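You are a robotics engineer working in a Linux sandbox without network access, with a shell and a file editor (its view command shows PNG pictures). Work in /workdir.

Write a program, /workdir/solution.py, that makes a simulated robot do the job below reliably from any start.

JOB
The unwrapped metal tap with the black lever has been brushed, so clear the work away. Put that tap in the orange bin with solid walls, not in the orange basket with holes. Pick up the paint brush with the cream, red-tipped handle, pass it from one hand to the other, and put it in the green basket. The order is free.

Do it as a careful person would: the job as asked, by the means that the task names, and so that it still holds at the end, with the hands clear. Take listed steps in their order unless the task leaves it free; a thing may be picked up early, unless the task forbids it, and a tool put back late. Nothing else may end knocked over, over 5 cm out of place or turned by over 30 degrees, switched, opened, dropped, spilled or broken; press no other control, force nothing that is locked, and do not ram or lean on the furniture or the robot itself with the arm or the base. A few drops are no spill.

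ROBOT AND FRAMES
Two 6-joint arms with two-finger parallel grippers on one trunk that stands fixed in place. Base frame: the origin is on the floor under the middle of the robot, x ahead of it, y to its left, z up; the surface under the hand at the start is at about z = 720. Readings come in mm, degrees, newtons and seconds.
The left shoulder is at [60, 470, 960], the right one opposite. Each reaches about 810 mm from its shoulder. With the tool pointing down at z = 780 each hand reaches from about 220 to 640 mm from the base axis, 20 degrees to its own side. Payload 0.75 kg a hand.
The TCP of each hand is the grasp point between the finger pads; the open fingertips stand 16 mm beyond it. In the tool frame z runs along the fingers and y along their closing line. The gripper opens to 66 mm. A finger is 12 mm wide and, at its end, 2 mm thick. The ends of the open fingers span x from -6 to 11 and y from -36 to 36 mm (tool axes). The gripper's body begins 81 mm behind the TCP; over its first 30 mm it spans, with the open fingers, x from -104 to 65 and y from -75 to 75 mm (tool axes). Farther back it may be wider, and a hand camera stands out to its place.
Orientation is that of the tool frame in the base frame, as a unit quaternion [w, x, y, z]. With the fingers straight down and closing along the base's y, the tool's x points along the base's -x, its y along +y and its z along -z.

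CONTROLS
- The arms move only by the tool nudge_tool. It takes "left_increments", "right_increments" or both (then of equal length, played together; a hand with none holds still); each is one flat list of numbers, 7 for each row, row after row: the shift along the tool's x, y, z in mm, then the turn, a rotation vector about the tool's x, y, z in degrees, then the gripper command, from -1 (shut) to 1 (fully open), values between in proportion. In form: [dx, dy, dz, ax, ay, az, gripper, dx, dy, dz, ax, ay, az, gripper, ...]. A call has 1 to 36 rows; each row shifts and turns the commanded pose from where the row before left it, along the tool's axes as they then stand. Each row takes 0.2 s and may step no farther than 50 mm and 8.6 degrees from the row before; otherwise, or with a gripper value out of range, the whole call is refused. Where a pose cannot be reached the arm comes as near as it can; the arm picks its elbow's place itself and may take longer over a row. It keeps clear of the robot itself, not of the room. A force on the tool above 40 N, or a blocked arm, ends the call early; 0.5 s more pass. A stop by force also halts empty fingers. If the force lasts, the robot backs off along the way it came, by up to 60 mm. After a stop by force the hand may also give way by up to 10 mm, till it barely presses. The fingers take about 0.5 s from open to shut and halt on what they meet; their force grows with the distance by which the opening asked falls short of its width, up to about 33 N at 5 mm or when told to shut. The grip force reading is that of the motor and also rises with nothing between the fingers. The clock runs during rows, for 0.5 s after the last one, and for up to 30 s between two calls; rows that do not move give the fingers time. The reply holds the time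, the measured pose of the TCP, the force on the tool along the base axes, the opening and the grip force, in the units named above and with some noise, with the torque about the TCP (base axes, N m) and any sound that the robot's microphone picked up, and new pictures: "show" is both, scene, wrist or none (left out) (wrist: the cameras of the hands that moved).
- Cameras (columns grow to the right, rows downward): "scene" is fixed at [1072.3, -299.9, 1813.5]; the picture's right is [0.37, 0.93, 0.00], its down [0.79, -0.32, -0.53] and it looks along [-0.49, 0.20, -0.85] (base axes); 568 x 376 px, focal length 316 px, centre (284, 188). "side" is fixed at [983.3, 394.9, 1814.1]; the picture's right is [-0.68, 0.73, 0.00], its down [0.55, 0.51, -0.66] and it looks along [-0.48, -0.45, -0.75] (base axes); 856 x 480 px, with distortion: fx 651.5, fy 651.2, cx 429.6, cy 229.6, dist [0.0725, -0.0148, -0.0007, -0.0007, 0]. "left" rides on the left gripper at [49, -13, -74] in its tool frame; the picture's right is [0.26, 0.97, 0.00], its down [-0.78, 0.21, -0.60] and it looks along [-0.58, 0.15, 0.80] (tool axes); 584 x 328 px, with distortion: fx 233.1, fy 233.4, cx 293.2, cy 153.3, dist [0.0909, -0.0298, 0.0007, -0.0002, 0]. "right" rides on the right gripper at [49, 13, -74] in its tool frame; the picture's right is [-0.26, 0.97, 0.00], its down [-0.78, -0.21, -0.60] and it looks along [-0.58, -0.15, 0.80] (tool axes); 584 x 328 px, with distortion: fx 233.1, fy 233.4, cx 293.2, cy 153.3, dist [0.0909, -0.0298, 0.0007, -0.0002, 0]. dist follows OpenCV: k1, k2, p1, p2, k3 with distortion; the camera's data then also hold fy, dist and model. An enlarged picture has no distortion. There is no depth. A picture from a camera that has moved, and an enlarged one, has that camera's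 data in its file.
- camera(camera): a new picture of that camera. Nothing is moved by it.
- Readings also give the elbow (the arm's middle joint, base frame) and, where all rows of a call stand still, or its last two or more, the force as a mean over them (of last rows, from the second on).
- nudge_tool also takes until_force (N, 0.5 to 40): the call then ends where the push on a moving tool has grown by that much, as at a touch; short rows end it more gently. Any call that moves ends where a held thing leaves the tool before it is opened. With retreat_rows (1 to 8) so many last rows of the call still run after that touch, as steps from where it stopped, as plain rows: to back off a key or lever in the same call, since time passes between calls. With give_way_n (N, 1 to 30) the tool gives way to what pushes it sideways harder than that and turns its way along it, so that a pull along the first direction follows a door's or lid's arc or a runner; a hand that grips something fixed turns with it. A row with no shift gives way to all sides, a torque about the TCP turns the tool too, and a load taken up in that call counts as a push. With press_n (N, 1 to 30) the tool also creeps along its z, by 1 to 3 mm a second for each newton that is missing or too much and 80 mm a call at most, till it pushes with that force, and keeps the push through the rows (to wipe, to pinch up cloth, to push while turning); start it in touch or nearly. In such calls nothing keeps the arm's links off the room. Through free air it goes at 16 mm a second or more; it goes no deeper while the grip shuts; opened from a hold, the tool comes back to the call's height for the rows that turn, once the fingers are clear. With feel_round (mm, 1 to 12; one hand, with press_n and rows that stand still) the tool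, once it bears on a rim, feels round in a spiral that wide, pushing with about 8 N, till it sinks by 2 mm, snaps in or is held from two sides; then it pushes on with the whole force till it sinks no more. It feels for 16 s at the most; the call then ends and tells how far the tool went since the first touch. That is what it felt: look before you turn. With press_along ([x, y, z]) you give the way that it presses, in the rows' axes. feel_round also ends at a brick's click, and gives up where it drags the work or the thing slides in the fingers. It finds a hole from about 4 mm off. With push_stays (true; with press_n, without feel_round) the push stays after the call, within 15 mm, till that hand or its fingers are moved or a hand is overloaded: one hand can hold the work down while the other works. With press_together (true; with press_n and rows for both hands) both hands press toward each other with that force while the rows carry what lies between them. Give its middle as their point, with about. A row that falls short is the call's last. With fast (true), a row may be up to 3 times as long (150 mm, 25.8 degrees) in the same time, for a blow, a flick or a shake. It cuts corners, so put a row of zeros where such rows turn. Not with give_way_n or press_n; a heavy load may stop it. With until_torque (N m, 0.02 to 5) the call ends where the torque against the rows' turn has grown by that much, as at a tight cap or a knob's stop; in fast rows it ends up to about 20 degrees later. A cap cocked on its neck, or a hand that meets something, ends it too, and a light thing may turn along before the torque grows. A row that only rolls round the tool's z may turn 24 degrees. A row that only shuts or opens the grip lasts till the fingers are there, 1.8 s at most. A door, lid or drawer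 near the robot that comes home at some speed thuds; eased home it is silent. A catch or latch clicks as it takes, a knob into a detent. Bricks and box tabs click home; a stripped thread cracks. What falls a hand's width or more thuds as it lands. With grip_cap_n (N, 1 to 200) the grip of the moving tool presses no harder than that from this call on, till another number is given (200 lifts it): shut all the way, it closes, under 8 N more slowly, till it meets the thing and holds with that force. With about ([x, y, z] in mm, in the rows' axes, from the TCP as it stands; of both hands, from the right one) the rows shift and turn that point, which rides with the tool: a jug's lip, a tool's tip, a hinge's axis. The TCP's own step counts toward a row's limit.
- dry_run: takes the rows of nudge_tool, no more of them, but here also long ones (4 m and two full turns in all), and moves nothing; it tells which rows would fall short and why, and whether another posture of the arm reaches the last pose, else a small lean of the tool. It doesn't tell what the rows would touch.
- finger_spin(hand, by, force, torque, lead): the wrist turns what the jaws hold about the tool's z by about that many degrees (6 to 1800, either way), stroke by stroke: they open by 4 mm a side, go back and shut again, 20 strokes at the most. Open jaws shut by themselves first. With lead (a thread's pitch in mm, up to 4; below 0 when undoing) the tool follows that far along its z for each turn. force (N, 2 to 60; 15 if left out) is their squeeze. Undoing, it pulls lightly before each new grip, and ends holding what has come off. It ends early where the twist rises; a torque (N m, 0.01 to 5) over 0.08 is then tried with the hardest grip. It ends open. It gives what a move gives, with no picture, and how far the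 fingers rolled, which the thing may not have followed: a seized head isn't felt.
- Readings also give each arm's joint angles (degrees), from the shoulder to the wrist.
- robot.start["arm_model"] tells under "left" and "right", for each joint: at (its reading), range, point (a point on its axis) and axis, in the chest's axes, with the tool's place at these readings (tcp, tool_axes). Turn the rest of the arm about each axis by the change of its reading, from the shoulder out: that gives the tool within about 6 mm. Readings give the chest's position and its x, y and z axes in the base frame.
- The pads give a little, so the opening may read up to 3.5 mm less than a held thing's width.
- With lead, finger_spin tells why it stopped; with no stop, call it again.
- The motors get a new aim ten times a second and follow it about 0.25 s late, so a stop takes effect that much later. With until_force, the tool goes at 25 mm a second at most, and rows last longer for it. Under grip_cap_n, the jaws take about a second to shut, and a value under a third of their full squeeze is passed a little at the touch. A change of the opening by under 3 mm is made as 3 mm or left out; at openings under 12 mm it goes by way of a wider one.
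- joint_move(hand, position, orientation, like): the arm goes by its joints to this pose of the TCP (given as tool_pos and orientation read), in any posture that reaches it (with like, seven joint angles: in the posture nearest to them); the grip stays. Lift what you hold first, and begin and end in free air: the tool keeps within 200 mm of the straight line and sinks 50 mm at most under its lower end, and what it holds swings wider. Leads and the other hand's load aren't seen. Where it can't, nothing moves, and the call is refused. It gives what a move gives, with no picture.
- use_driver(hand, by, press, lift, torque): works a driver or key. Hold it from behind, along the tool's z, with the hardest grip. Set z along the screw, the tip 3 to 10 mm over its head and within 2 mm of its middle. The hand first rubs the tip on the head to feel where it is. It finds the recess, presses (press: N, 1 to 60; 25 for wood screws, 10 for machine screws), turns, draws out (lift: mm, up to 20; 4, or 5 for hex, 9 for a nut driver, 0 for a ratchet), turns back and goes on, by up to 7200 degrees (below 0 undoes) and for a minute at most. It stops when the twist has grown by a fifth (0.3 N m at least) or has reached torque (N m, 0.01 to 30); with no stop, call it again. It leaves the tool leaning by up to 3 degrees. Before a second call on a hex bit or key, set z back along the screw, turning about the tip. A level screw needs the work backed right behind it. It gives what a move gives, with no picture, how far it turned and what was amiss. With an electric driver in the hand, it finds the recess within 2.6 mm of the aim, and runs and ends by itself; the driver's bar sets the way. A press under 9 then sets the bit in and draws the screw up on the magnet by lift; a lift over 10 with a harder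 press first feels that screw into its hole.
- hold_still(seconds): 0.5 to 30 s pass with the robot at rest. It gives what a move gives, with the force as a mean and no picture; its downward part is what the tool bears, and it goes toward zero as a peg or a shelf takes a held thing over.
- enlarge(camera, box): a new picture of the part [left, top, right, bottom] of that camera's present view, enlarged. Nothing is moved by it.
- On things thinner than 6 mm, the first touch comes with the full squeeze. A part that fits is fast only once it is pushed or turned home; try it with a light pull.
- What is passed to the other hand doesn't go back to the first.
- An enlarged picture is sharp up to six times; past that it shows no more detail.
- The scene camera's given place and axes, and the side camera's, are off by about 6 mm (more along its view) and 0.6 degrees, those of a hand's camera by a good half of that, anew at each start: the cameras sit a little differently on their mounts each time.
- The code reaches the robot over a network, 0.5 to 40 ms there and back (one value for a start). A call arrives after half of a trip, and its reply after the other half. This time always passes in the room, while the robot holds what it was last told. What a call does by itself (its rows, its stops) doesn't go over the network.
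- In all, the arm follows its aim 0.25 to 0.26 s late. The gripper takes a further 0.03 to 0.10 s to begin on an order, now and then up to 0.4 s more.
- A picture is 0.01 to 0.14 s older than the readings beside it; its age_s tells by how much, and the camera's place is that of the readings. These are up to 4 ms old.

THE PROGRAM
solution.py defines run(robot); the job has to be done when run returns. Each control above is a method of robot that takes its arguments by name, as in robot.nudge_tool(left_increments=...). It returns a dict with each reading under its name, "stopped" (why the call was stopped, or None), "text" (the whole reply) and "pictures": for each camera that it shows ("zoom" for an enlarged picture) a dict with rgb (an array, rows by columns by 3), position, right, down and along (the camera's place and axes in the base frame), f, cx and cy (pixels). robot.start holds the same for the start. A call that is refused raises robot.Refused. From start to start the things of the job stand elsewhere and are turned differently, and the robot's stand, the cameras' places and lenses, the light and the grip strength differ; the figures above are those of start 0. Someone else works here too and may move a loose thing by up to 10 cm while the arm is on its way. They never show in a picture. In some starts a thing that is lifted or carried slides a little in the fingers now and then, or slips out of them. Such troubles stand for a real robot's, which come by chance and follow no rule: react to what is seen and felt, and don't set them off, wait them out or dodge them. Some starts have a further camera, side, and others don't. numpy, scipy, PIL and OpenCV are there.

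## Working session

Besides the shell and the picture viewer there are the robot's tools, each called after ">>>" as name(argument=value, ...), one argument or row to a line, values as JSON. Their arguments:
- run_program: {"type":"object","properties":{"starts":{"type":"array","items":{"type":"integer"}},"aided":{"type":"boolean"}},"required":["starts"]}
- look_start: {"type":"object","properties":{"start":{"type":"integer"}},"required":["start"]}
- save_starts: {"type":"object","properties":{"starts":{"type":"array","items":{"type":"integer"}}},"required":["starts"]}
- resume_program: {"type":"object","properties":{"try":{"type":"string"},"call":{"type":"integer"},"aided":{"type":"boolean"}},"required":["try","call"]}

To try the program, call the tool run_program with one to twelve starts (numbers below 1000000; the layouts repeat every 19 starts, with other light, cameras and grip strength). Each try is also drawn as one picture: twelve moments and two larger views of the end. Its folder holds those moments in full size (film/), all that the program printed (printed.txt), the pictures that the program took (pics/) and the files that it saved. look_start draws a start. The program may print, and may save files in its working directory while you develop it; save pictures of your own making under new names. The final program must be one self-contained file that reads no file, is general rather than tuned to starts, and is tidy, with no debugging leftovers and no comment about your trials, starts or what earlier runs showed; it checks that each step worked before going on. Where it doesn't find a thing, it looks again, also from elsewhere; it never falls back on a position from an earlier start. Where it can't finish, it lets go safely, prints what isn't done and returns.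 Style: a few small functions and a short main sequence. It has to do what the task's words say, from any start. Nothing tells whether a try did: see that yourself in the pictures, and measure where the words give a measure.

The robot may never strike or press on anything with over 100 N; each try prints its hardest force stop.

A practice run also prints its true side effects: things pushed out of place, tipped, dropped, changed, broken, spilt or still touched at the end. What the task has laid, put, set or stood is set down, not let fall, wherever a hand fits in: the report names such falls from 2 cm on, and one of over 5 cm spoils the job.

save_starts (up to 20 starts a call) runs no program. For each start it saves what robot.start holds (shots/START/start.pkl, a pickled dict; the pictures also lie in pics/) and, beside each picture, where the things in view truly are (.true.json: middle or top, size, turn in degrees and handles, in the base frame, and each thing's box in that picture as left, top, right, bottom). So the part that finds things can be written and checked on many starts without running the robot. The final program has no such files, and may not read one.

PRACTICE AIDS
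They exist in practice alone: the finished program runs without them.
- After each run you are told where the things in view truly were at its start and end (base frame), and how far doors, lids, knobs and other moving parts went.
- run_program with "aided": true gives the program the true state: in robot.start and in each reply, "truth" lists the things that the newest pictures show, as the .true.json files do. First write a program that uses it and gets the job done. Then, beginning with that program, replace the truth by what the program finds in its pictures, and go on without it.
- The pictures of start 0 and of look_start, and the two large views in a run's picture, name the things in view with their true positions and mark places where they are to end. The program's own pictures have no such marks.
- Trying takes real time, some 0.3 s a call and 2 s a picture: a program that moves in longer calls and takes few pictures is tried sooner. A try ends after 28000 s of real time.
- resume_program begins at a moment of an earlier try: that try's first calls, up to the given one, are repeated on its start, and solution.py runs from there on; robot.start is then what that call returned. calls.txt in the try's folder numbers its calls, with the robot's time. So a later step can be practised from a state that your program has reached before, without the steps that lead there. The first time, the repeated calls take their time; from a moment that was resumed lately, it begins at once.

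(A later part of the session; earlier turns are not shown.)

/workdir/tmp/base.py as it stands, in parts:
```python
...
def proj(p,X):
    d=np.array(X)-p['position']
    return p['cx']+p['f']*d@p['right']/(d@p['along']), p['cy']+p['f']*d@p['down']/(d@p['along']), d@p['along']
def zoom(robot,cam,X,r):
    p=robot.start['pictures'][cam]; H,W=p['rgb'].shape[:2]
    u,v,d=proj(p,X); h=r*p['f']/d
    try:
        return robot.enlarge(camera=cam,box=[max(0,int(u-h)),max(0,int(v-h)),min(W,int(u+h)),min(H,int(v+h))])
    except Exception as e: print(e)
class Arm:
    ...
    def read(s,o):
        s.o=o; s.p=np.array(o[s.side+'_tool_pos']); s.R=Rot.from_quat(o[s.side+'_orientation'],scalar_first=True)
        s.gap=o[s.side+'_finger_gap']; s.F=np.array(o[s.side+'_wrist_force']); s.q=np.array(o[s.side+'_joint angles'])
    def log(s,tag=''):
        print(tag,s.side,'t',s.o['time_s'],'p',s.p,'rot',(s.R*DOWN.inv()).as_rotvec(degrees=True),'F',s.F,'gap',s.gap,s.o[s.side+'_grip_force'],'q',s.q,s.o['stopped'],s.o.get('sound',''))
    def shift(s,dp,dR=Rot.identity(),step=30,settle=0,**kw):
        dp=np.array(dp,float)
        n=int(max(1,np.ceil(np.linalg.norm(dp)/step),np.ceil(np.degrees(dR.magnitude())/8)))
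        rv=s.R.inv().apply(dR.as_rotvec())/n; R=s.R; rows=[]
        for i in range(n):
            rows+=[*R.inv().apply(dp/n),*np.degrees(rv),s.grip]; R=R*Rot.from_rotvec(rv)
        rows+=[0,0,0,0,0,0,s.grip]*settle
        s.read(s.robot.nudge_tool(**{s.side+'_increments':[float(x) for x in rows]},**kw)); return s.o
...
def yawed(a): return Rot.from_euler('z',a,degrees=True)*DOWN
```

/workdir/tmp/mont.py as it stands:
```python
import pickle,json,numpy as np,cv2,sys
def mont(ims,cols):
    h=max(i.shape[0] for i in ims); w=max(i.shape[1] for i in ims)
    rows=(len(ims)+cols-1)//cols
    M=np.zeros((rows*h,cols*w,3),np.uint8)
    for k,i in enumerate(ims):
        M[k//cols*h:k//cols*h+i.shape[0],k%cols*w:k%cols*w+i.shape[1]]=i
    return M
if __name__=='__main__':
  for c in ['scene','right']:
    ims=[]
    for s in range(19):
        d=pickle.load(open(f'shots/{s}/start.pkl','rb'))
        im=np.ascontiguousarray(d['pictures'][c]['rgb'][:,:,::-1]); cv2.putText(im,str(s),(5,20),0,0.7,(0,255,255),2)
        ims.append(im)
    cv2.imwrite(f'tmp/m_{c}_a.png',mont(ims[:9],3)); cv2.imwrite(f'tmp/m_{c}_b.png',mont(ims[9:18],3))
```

```bash
cd /workdir/runs/003_start0; grep -E "^(high|low|wait|step|up|touch)" printed.txt | cut -c1-230; ls pics | grep png; cd pics;  python3 -c "
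import sys,glob; sys.path.insert(0,'/workdir/tmp')
from mont import *
f=sorted(glob.glob('*zoom*.png'))
ims=[cv2.imread(x) for x in f]
ims=[cv2.resize(i,None,fx=327/i.shape[0],fy=327/i.shape[0]) for i in ims]
cv2.imwrite('/workdir/tmp/a.png',mont(ims[:9]+ims[10:],3))
"
```

```text
high right t 2.6 p [ 350.9 -199.   859. ] rot [ 0.5 -0.3  0.2] F [0.9 2.5 5.2] gap 66.0 0.0 q [ 42.9  17.7   0.  106.6   0.2  55.2  42.6] None 
low right t 4.0 p [ 351.9 -198.3  765.3] rot [ 0.5 -0.2 -0.1] F [2.8 2.1 5.4] gap 66.0 0.1 q [ 42.9  29.6   0.  109.3   0.2  40.7  42.8] None 
wait right t 5.3 p [ 352.2 -198.5  764.8] rot [ 0.5 -0.2 -0.1] F [2.8 2.2 6.1] gap 66.0 0.1 q [ 42.9  29.7   0.  109.3   0.2  40.6  42.8] None 
step right t 6.0 p [ 351.8 -198.5  761.2] rot [ 0.3 -0.2 -0.1] F [2.6 3.8 6. ] gap 66.0 0.1 q [ 42.9  30.2   0.  109.3   0.2  40.2  42.8] None 
step right t 6.8 p [ 351.7 -198.7  757.5] rot [ 0.5 -0.2 -0.1] F [3.3 2.2 6. ] gap 66.0 0.0 q [ 42.9  30.8   0.  109.3   0.2  39.5  42.8] None 
step right t 7.5 p [ 351.5 -198.8  754.9] rot [ 0.5 -0.2 -0.1] F [3.5 2.6 5.4] gap 66.0 0.2 q [ 42.9  31.1   0.  109.4   0.2  39.1  42.8] None 
step right t 8.3 p [ 351.  -199.5  751.1] rot [ 0.2 -0.1 -0.2] F [-0.5 -0.2  5.3] gap 66.0 0.0 q [ 42.9  31.6   0.  109.4   0.2  38.8  42.8] None 
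step right t 9.0 p [ 351.1 -199.1  748.2] rot [ 0.3 -0.2 -0.2] F [1.3 2.  5.5] gap 66.0 0.1 q [ 42.9  32.1   0.  109.4   0.3  38.2  42.8] None 
step right t 9.8 p [ 350.8 -199.5  744.8] rot [ 0.3 -0.1 -0.2] F [ 0.8 -0.2  6. ] gap 66.0 0.1 q [ 42.9  32.6   0.  109.4   0.3  37.8  42.8] None 
step right t 10.5 p [ 350.7 -199.3  741.8] rot [ 0.3 -0.1 -0.2] F [ 0.2 -0.2  5.4] gap 66.0 0.1 q [ 42.9  33.    0.  109.4   0.3  37.4  42.8] None 
step right t 11.3 p [ 350.1 -199.8  738.6] rot [ 0.1  0.  -0.2] F [-2.1 -2.1  6.2] gap 66.0 0.1 q [ 42.9  33.5   0.  109.4   0.3  37.1  42.8] None 
step right t 12.0 p [ 350.  -200.1  737. ] rot [ 0.1  0.1 -0.2] F [-4.4 -5.  12.3] gap 66.0 0.1 q [ 42.9  33.7   0.  109.4   0.2  36.9  42.8] None 
step right t 12.7 p [ 350.  -200.1  736.9] rot [ 0.1  0.  -0.2] F [-6.  -5.2 17.9] gap 66.0 0.0 q [ 42.9  33.7   0.  109.4   0.2  36.9  42.9] None 
step right t 13.5 p [ 350.1 -200.1  736.9] rot [ 0.1  0.  -0.3] F [-8.  -7.6 25.1] gap 66.0 0.4 q [ 42.9  33.7   0.  109.4   0.2  36.9  42.9] None 
step right t 14.2 p [ 350.3 -200.1  736.9] rot [ 0.1  0.  -0.3] F [-12.7 -10.8  31.9] gap 66.0 0.2 q [ 42.9  33.7   0.  109.4   0.2  36.9  43. ] None 
step right t 15.2 p [ 350.2 -200.2  736.9] rot [ 0.   0.  -0.5] F [-0.5 -0.4  4.3] gap 66.0 0.0 q [ 42.9  33.7   0.  109.4   0.1  36.9  43.2] stopped in row 1 (right hand): the force on the tool passed its limit at 40 N (the readi
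step right t 15.9 p [ 350.1 -200.2  736.9] rot [ 0.   0.  -0.5] F [-6.6 -5.9  8.1] gap 66.0 0.1 q [ 42.9  33.7   0.  109.4   0.1  36.9  43.2] None 
up right t 16.8 p [ 350.1 -200.2  736.9] rot [ 0.   0.  -0.5] F [0.9 0.5 2.4] gap 66.0 0.0 q [ 42.9  33.7   0.  109.4   0.1  36.9  43.2] None 
up right t 17.5 p [ 350.1 -200.3  736.9] rot [ 0.   0.  -0.5] F [ 2.8  1.9 -2.7] gap 66.0 0.1 q [ 42.9  33.7   0.  109.4   0.1  36.9  43.2] None 
up right t 18.3 p [ 349.2 -201.2  736.9] rot [-0.2  0.3 -0.5] F [ 2.2  2.4 -6.8] gap 66.0 0.1 q [ 42.9  33.7   0.  109.4   0.1  37.3  43.2] None 
up right t 19.0 p [ 348.2 -202.2  737.1] rot [-0.5  0.6 -0.5] F [ 4.3  4.3 -9.2] gap 66.0 0.2 q [ 42.9  33.7   0.  109.4   0.1  37.8  43.2] None 
up right t 19.8 p [ 347.5 -202.8  738.6] rot [-0.7  0.8 -0.5] F [  4.4   3.7 -10.2] gap 66.0 0.0 q [ 42.9  33.5   0.  109.4   0.1  38.2  43.2] None 
up right t 20.5 p [ 347.5 -202.9  741.7] rot [-0.7  0.8 -0.5] F [  4.5   5.6 -10.5] gap 66.0 0.0 q [ 42.9  33.    0.  109.4   0.1  38.7  43.2] None 
up right t 21.6 p [ 345.1 -205.6  819.9] rot [-1.   1.  -0.5] F [-1.2 -0.7 -8.9] gap 66.0 0.0 q [ 42.8  21.9   0.  109.    0.   50.5  43.2] None 
high right t 23.8 p [ 481.  -156.1  868.8] rot [ 0.6 -1.8 59.7] F [-16.  -11.6  -1.3] gap 66.0 0.1 q [ 36.6  38.3   0.   69.1   0.4  70.8 -23.3] None 
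low right t 25.2 p [ 482.4 -158.3  770.5] rot [ 0.2 -0.4 60.3] F [4.2 3.3 5.4] gap 66.0 0.0 q [ 36.4  47.8   0.   71.6   0.2  60.3 -24.1] None 
wait right t 26.5 p [ 482.2 -159.   768.3] rot [ 0.2 -0.4 60.2] F [3.6 3.7 4.2] gap 66.0 0.0 q [ 36.3  48.    0.   71.7   0.2  60.  -24.1] None 
touch right t 28.3 p [ 479.2 -161.1  749.1] rot [ 0.2  0.7 60.2] F [-4.4 -1.9 -2.1] gap 66.0 0.1 q [ 36.3  50.1   0.   71.7   0.2  58.9 -24.1] stopped in row 6 (right hand): the force on the tool changed by as much as was asked; t
up right t 29.2 p [ 478.9 -161.3  749.1] rot [ 0.   0.8 60.3] F [ 6.8  5.4 -5. ] gap 66.0 0.1 q [ 36.3  50.1   0.   71.7   0.2  59.1 -24.1] None 
up right t 29.9 p [ 478.3 -162.   749.1] rot [ 0.1  1.1 60.2] F [ 8.1  5.1 -6.6] gap 66.0 0.0 q [ 36.3  50.1   0.   71.7   0.2  59.3 -24.1] None 
up right t 30.7 p [ 475.6 -163.6  749. ] rot [ 0.   2.  60.2] F [-4.4 -2.9 -5.3] gap 66.0 0.0 q [ 36.3  50.1   0.   71.7   0.2  60.3 -24.1] None 
up right t 31.4 p [ 475.2 -163.9  749.1] rot [ 0.   2.3 60.2] F [ 1.2  3.4 -7.4] gap 66.0 0.1 q [ 36.3  50.1   0.   71.7   0.2  60.4 -24.1] None 
up right t 32.1 p [ 474.7 -164.6  750.7] rot [ 0.   2.5 60.1] F [-1.5 -1.  -8.2] gap 66.0 0.1 q [ 36.3  50.    0.   71.5   0.2  61.  -24.1] None 
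up right t 32.9 p [ 475.5 -163.9  754.3] rot [ 0.   2.4 60.1] F [ 3.   2.9 -8.9] gap 66.0 0.0 q [ 36.3  49.6   0.   71.6   0.2  61.1 -24.1] None 
up right t 34.0 p [ 474.1 -165.5  834.5] rot [ 0.   2.5 60.1] F [-1.  -1.3 -7.8] gap 66.0 0.0 q [ 36.3  41.6   0.   70.1   0.2  70.7 -24.1] None 
high right t 38.2 p [ 335.6 -344.   857.7] rot [  1.4  -0.1 -79.4] F [11.3  6.8 -4. ] gap 66.0 0.0 q [ 24.3   2.8   0.  128.8   0.6  47.2 103.3] None 
low right t 39.6 p [ 334.6 -348.3  773.3] rot [  2.   -0.6 -80.3] F [2.8 2.4 6.3] gap 66.0 0.2 q [ 23.7  16.3   0.  133.2   0.7  28.6 103.5] None 
wait right t 40.9 p [ 334.6 -348.1  771.9] rot [  2.   -0.6 -80.3] F [3.  1.9 6.1] gap 66.0 0.1 q [ 23.7  16.5   0.  133.2   0.7  28.3 103.5] None 
touch right t 43.8 p [ 333.  -350.1  737.7] rot [  1.9  -0.5 -80.3] F [2.8 2.1 2.4] gap 66.0 0.1 q [ 23.5  23.2   0.  133.4   0.8  21.7 103.1] stopped in row 12 (right hand): the force on the tool changed by as much as was asked; 
up right t 44.7 p [ 330.7 -351.3  737.4] rot [  1.   -0.5 -80.5] F [ 5.1  2.2 -8.3] gap 66.0 0.1 q [ 23.7  23.1   0.  133.4   0.   22.5 104.2] None 
up right t 45.4 p [ 329.9 -351.8  737.5] rot [  0.5  -0.4 -80.5] F [  6.5   2.6 -11.3] gap 66.0 0.1 q [ 23.7  23.2   0.  133.4   0.   22.8 104.2] None 
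up right t 46.2 p [ 329.8 -351.6  740.6] rot [  0.5  -0.4 -80.5] F [  8.1   3.2 -12.8] gap 66.0 0.0 q [ 23.7  22.6   0.  133.4  -0.1  23.4 104.2] None 
up right t 46.9 p [ 329.6 -351.8  743.8] rot [  0.5  -0.4 -80.5] F [  9.1   2.5 -10.9] gap 66.0 0.1 q [ 23.7  21.9   0.  133.5  -0.1  24.1 104.2] None 
up right t 47.7 p [ 329.5 -352.   746.5] rot [  0.4  -0.4 -80.5] F [  7.6   3.1 -12.2] gap 66.0 0.0 q [ 23.7  21.3   0.  133.5  -0.1  24.7 104.2] None 
up right t 48.4 p [ 329.5 -352.1  750.3] rot [  0.4  -0.4 -80.5] F [  7.7   2.8 -12.1] gap 66.0 0.0 q [ 23.7  20.6   0.  133.5  -0.1  25.4 104.2] None 
up right t 49.5 p [ 325.5 -353.4  827.2] rot [  0.   -0.2 -80.5] F [ -1.   -0.8 -11.1] gap 66.0 0.0 q [ 23.8   6.1   0.  132.4  -0.2  41.4 104.4] None 
000_left.png
000_right.png
000_scene.png
000_side.png
002_zoom.png
022_zoom.png
023_zoom.png
033_zoom.png
038_zoom.png
039_zoom.png
049_zoom.png
054_zoom.png
055_zoom.png
066_zoom.png
068_zoom.png
070_zoom.png
072_zoom.png
```

View /workdir/tmp/a.png

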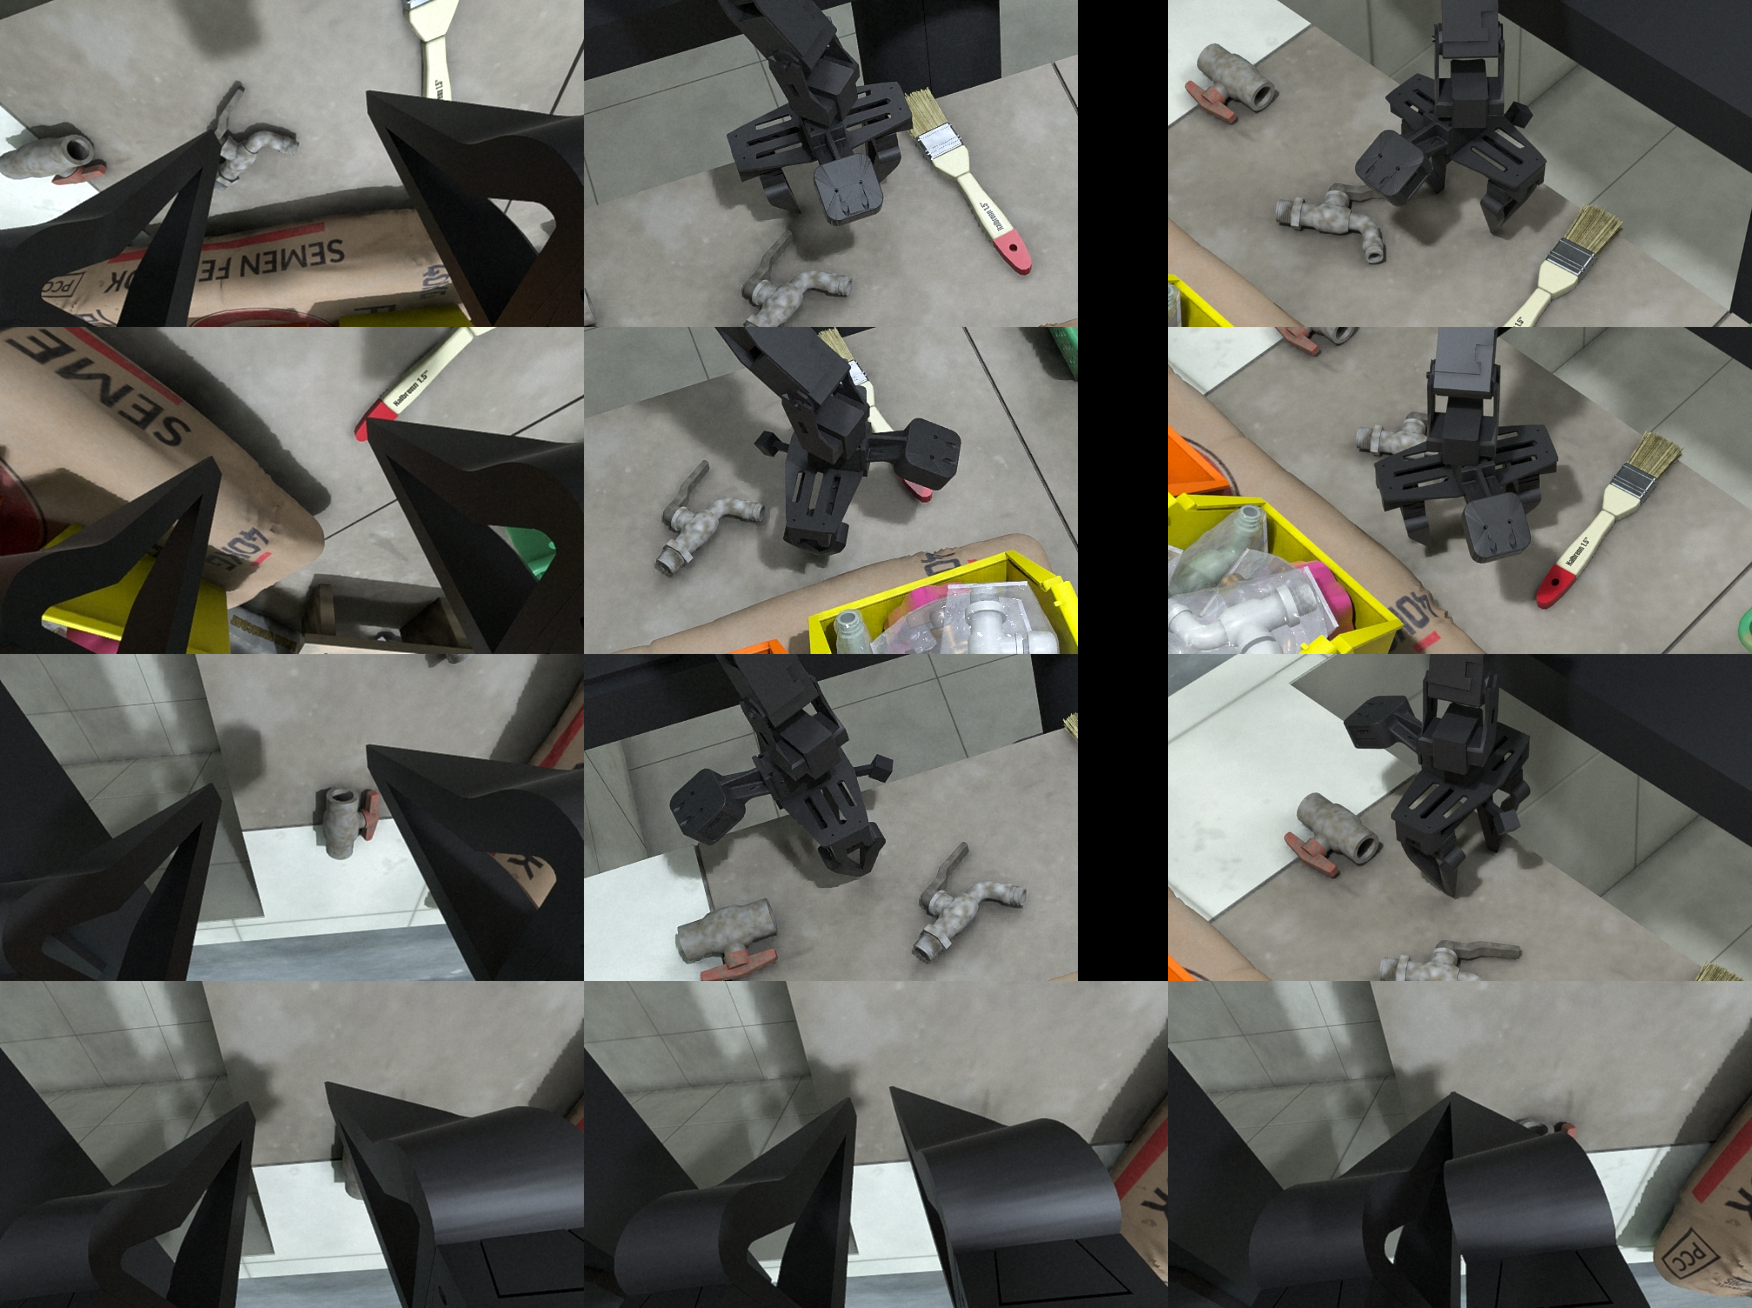

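```bash
cd /workdir; cat > tmp/lib.py <<'E'
import numpy as np, cv2, json, glob, pickle
from mont import mont
from scipy.spatial.transform import Rotation as Rot
np.set_printoptions(precision=1,suppress=True,linewidth=160)
def load(f):
    p=json.load(open(f.replace('.png','.json')))
    for k in ['position','right','down','along','dist']:
        if k in p: p[k]=np.array(p[k])
    p['rgb']=np.ascontiguousarray(cv2.imread(f)[:,:,::-1]); return p
def project(p,X):
    d=np.asarray(X,float)-p['position']; z=d@p['along']; z=np.maximum(z,1e-3)
    x,y=d@p['right']/z,d@p['down']/z
    if 'dist' in p:
        r2=np.minimum(x*x+y*y,2.5); k=1+p['dist'][0]*r2+p['dist'][1]*r2*r2; x,y=x*k,y*k
    return np.stack([p['cx']+p['f']*x-.5,p['cy']+p.get('fy',p['f'])*y-.5],-1)
def ray(p,u,v):
    d=p['along']+p['right']*(u+.5-p['cx'])/p['f']+p['down']*(v+.5-p['cy'])/p['f']; return d/np.linalg.norm(d)
def hit(p,u,v,z):
    d=ray(p,u,v); return p['position']+d*(z-p['position'][2])/d[2]
def tri(*obs):
    A=np.zeros((3,3));b=np.zeros(3)
    for p,u,v in obs:
        d=ray(p,u,v);M=np.eye(3)-np.outer(d,d);A+=M;b+=M@p['position']
    return np.linalg.solve(A,b)
def plan(p,x0,x1,y0,y1,z,mm=1.0):
    X,Y=np.meshgrid(np.arange(x0,x1,mm),np.arange(y0,y1,mm),indexing='ij')
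    uv=project(p,np.stack([X,Y,np.full(X.shape,z)],-1)).astype(np.float32)
    return cv2.remap(p['rgb'],uv[...,0],uv[...,1],cv2.INTER_LINEAR)
def grid(im,x0,y0,mm,step=50):
    im=im.copy()
    for x in np.arange(np.ceil(x0/step)*step,x0+im.shape[0]*mm,step):
        r=int((x-x0)/mm); im[r,::3]=(0,255,255); cv2.putText(im,str(int(x)),(0,r+10),0,0.35,(255,255,0))
    for y in np.arange(np.ceil(y0/step)*step,y0+im.shape[1]*mm,step):
        r=int((y-y0)/mm); im[::3,r]=(0,255,255); cv2.putText(im,str(int(y)),(r+1,22),0,0.35,(255,255,0))
    return im
def save(f,im): cv2.imwrite(f,np.ascontiguousarray(im[:,:,::-1]))
E
cd tmp; python3 -c "
from lib import *
d='../runs/003_start0/pics/'
ims=[grid(plan(load(d+f+'.png'),230,650,-540,60,728),230,-540,1) for f in ['000_scene','000_side','000_right','000_left','002_zoom','049_zoom']]
save('a.png',mont(ims,2))
"
```

```text
(no output)
```

View /workdir/tmp/a.png

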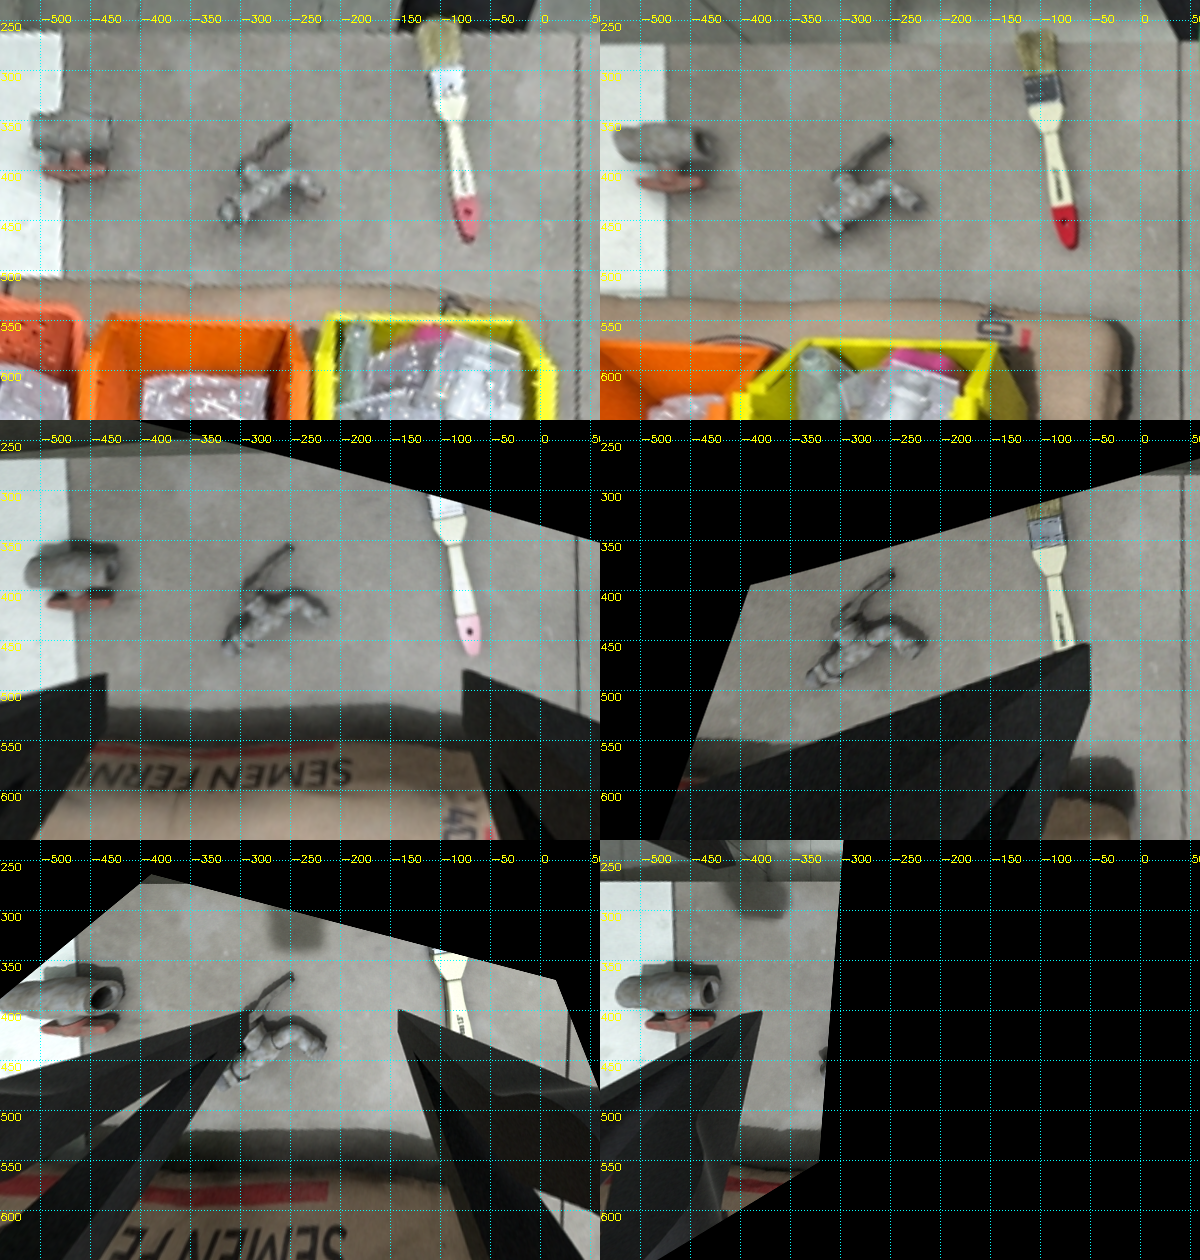

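```bash
cd /workdir/tmp; python3 -c "
from lib import *
for s in range(20):
    line=f'{s:2d}'
    for c in ['scene','side','right','left']:
        p=load(f'../shots/{s}/pics/000_{c}.png'); T=json.load(open(f'../shots/{s}/pics/000_{c}.true.json'))['things']
        H,W=p['rgb'].shape[:2]
        for t in T:
            if t['name'] in('black-lever tap',) :
                b=t['box']
                if b[0]<=0 or b[1]<=0 or b[2]>=W or b[3]>=H: continue
                X=hit(p,(b[0]+b[2])/2-.5,(b[1]+b[3])/2-.5,t['centre'][2])
                line+=f'  {c} {(X-t[\"centre\"])[:2]}'
    print(line)
"
cd /workdir; cat tmp/base.py > solution.py; cat >> solution.py <<'E'
def jm(A,p,R):
    A.read(A.robot.joint_move(hand=A.side,position=[float(x) for x in p],orientation=[float(x) for x in R.as_quat(scalar_first=True)])); A.log('jm')
def run(robot):
    T={t['name']:t for t in robot.start['truth']}
    D={'truth':T}
    def keep(n,o):
        if o: D[n]=o['pictures']['zoom']; D[n]['truth']=o['truth']; D[n]['tool']=(A.p,A.R.as_matrix())
    A=Arm(robot,'right');L=Arm(robot,'left')
    full=lambda c='right':robot.enlarge(camera=c,box=[0,0,584,328])
    tap=T['black-lever tap'];br=T['paint brush'];bs=T['plastic basket']
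    keep('scene_tap',zoom(robot,'scene',[400,-300,730],170))
    keep('scene_brush',zoom(robot,'scene',[400,-80,730],200))
    jm(L,[bs['centre'][0]-40,bs['centre'][1],1060],yawed(0)); keep('basket',full('left'))
    jm(A,[400,-280,1020],yawed(0)); keep('survey',full())
    for nm,t in (('tap',tap),('brush',br)):
        yaw=(t['yaw']-20+90)%180-90+20
        for h in (880,790):
            try: jm(A,[*t['centre'][:2],h],yawed(yaw)); keep(f'{nm}{h}',full())
            except robot.Refused as e: print(e)
        A.shift([0,0,90])
    jm(A,[450,-335,1050],yawed(0))
    jm(A,[620,-335,1100],Rot.from_euler('y',-20,degrees=True)*yawed(0)); keep('bin',full())
    pickle.dump(D,open('data.pkl','wb'))
E
```

```text
 0  scene [-9.  -4.2]  side [-3.8 -7.2]  right [-11.5   3.7]  left [  2.2 -21.7]Traceback (most recent call last):
  File "<string>", line 10, in <module>
    b=t['box']
      ~^^^^^^^
KeyError: 'box'
```

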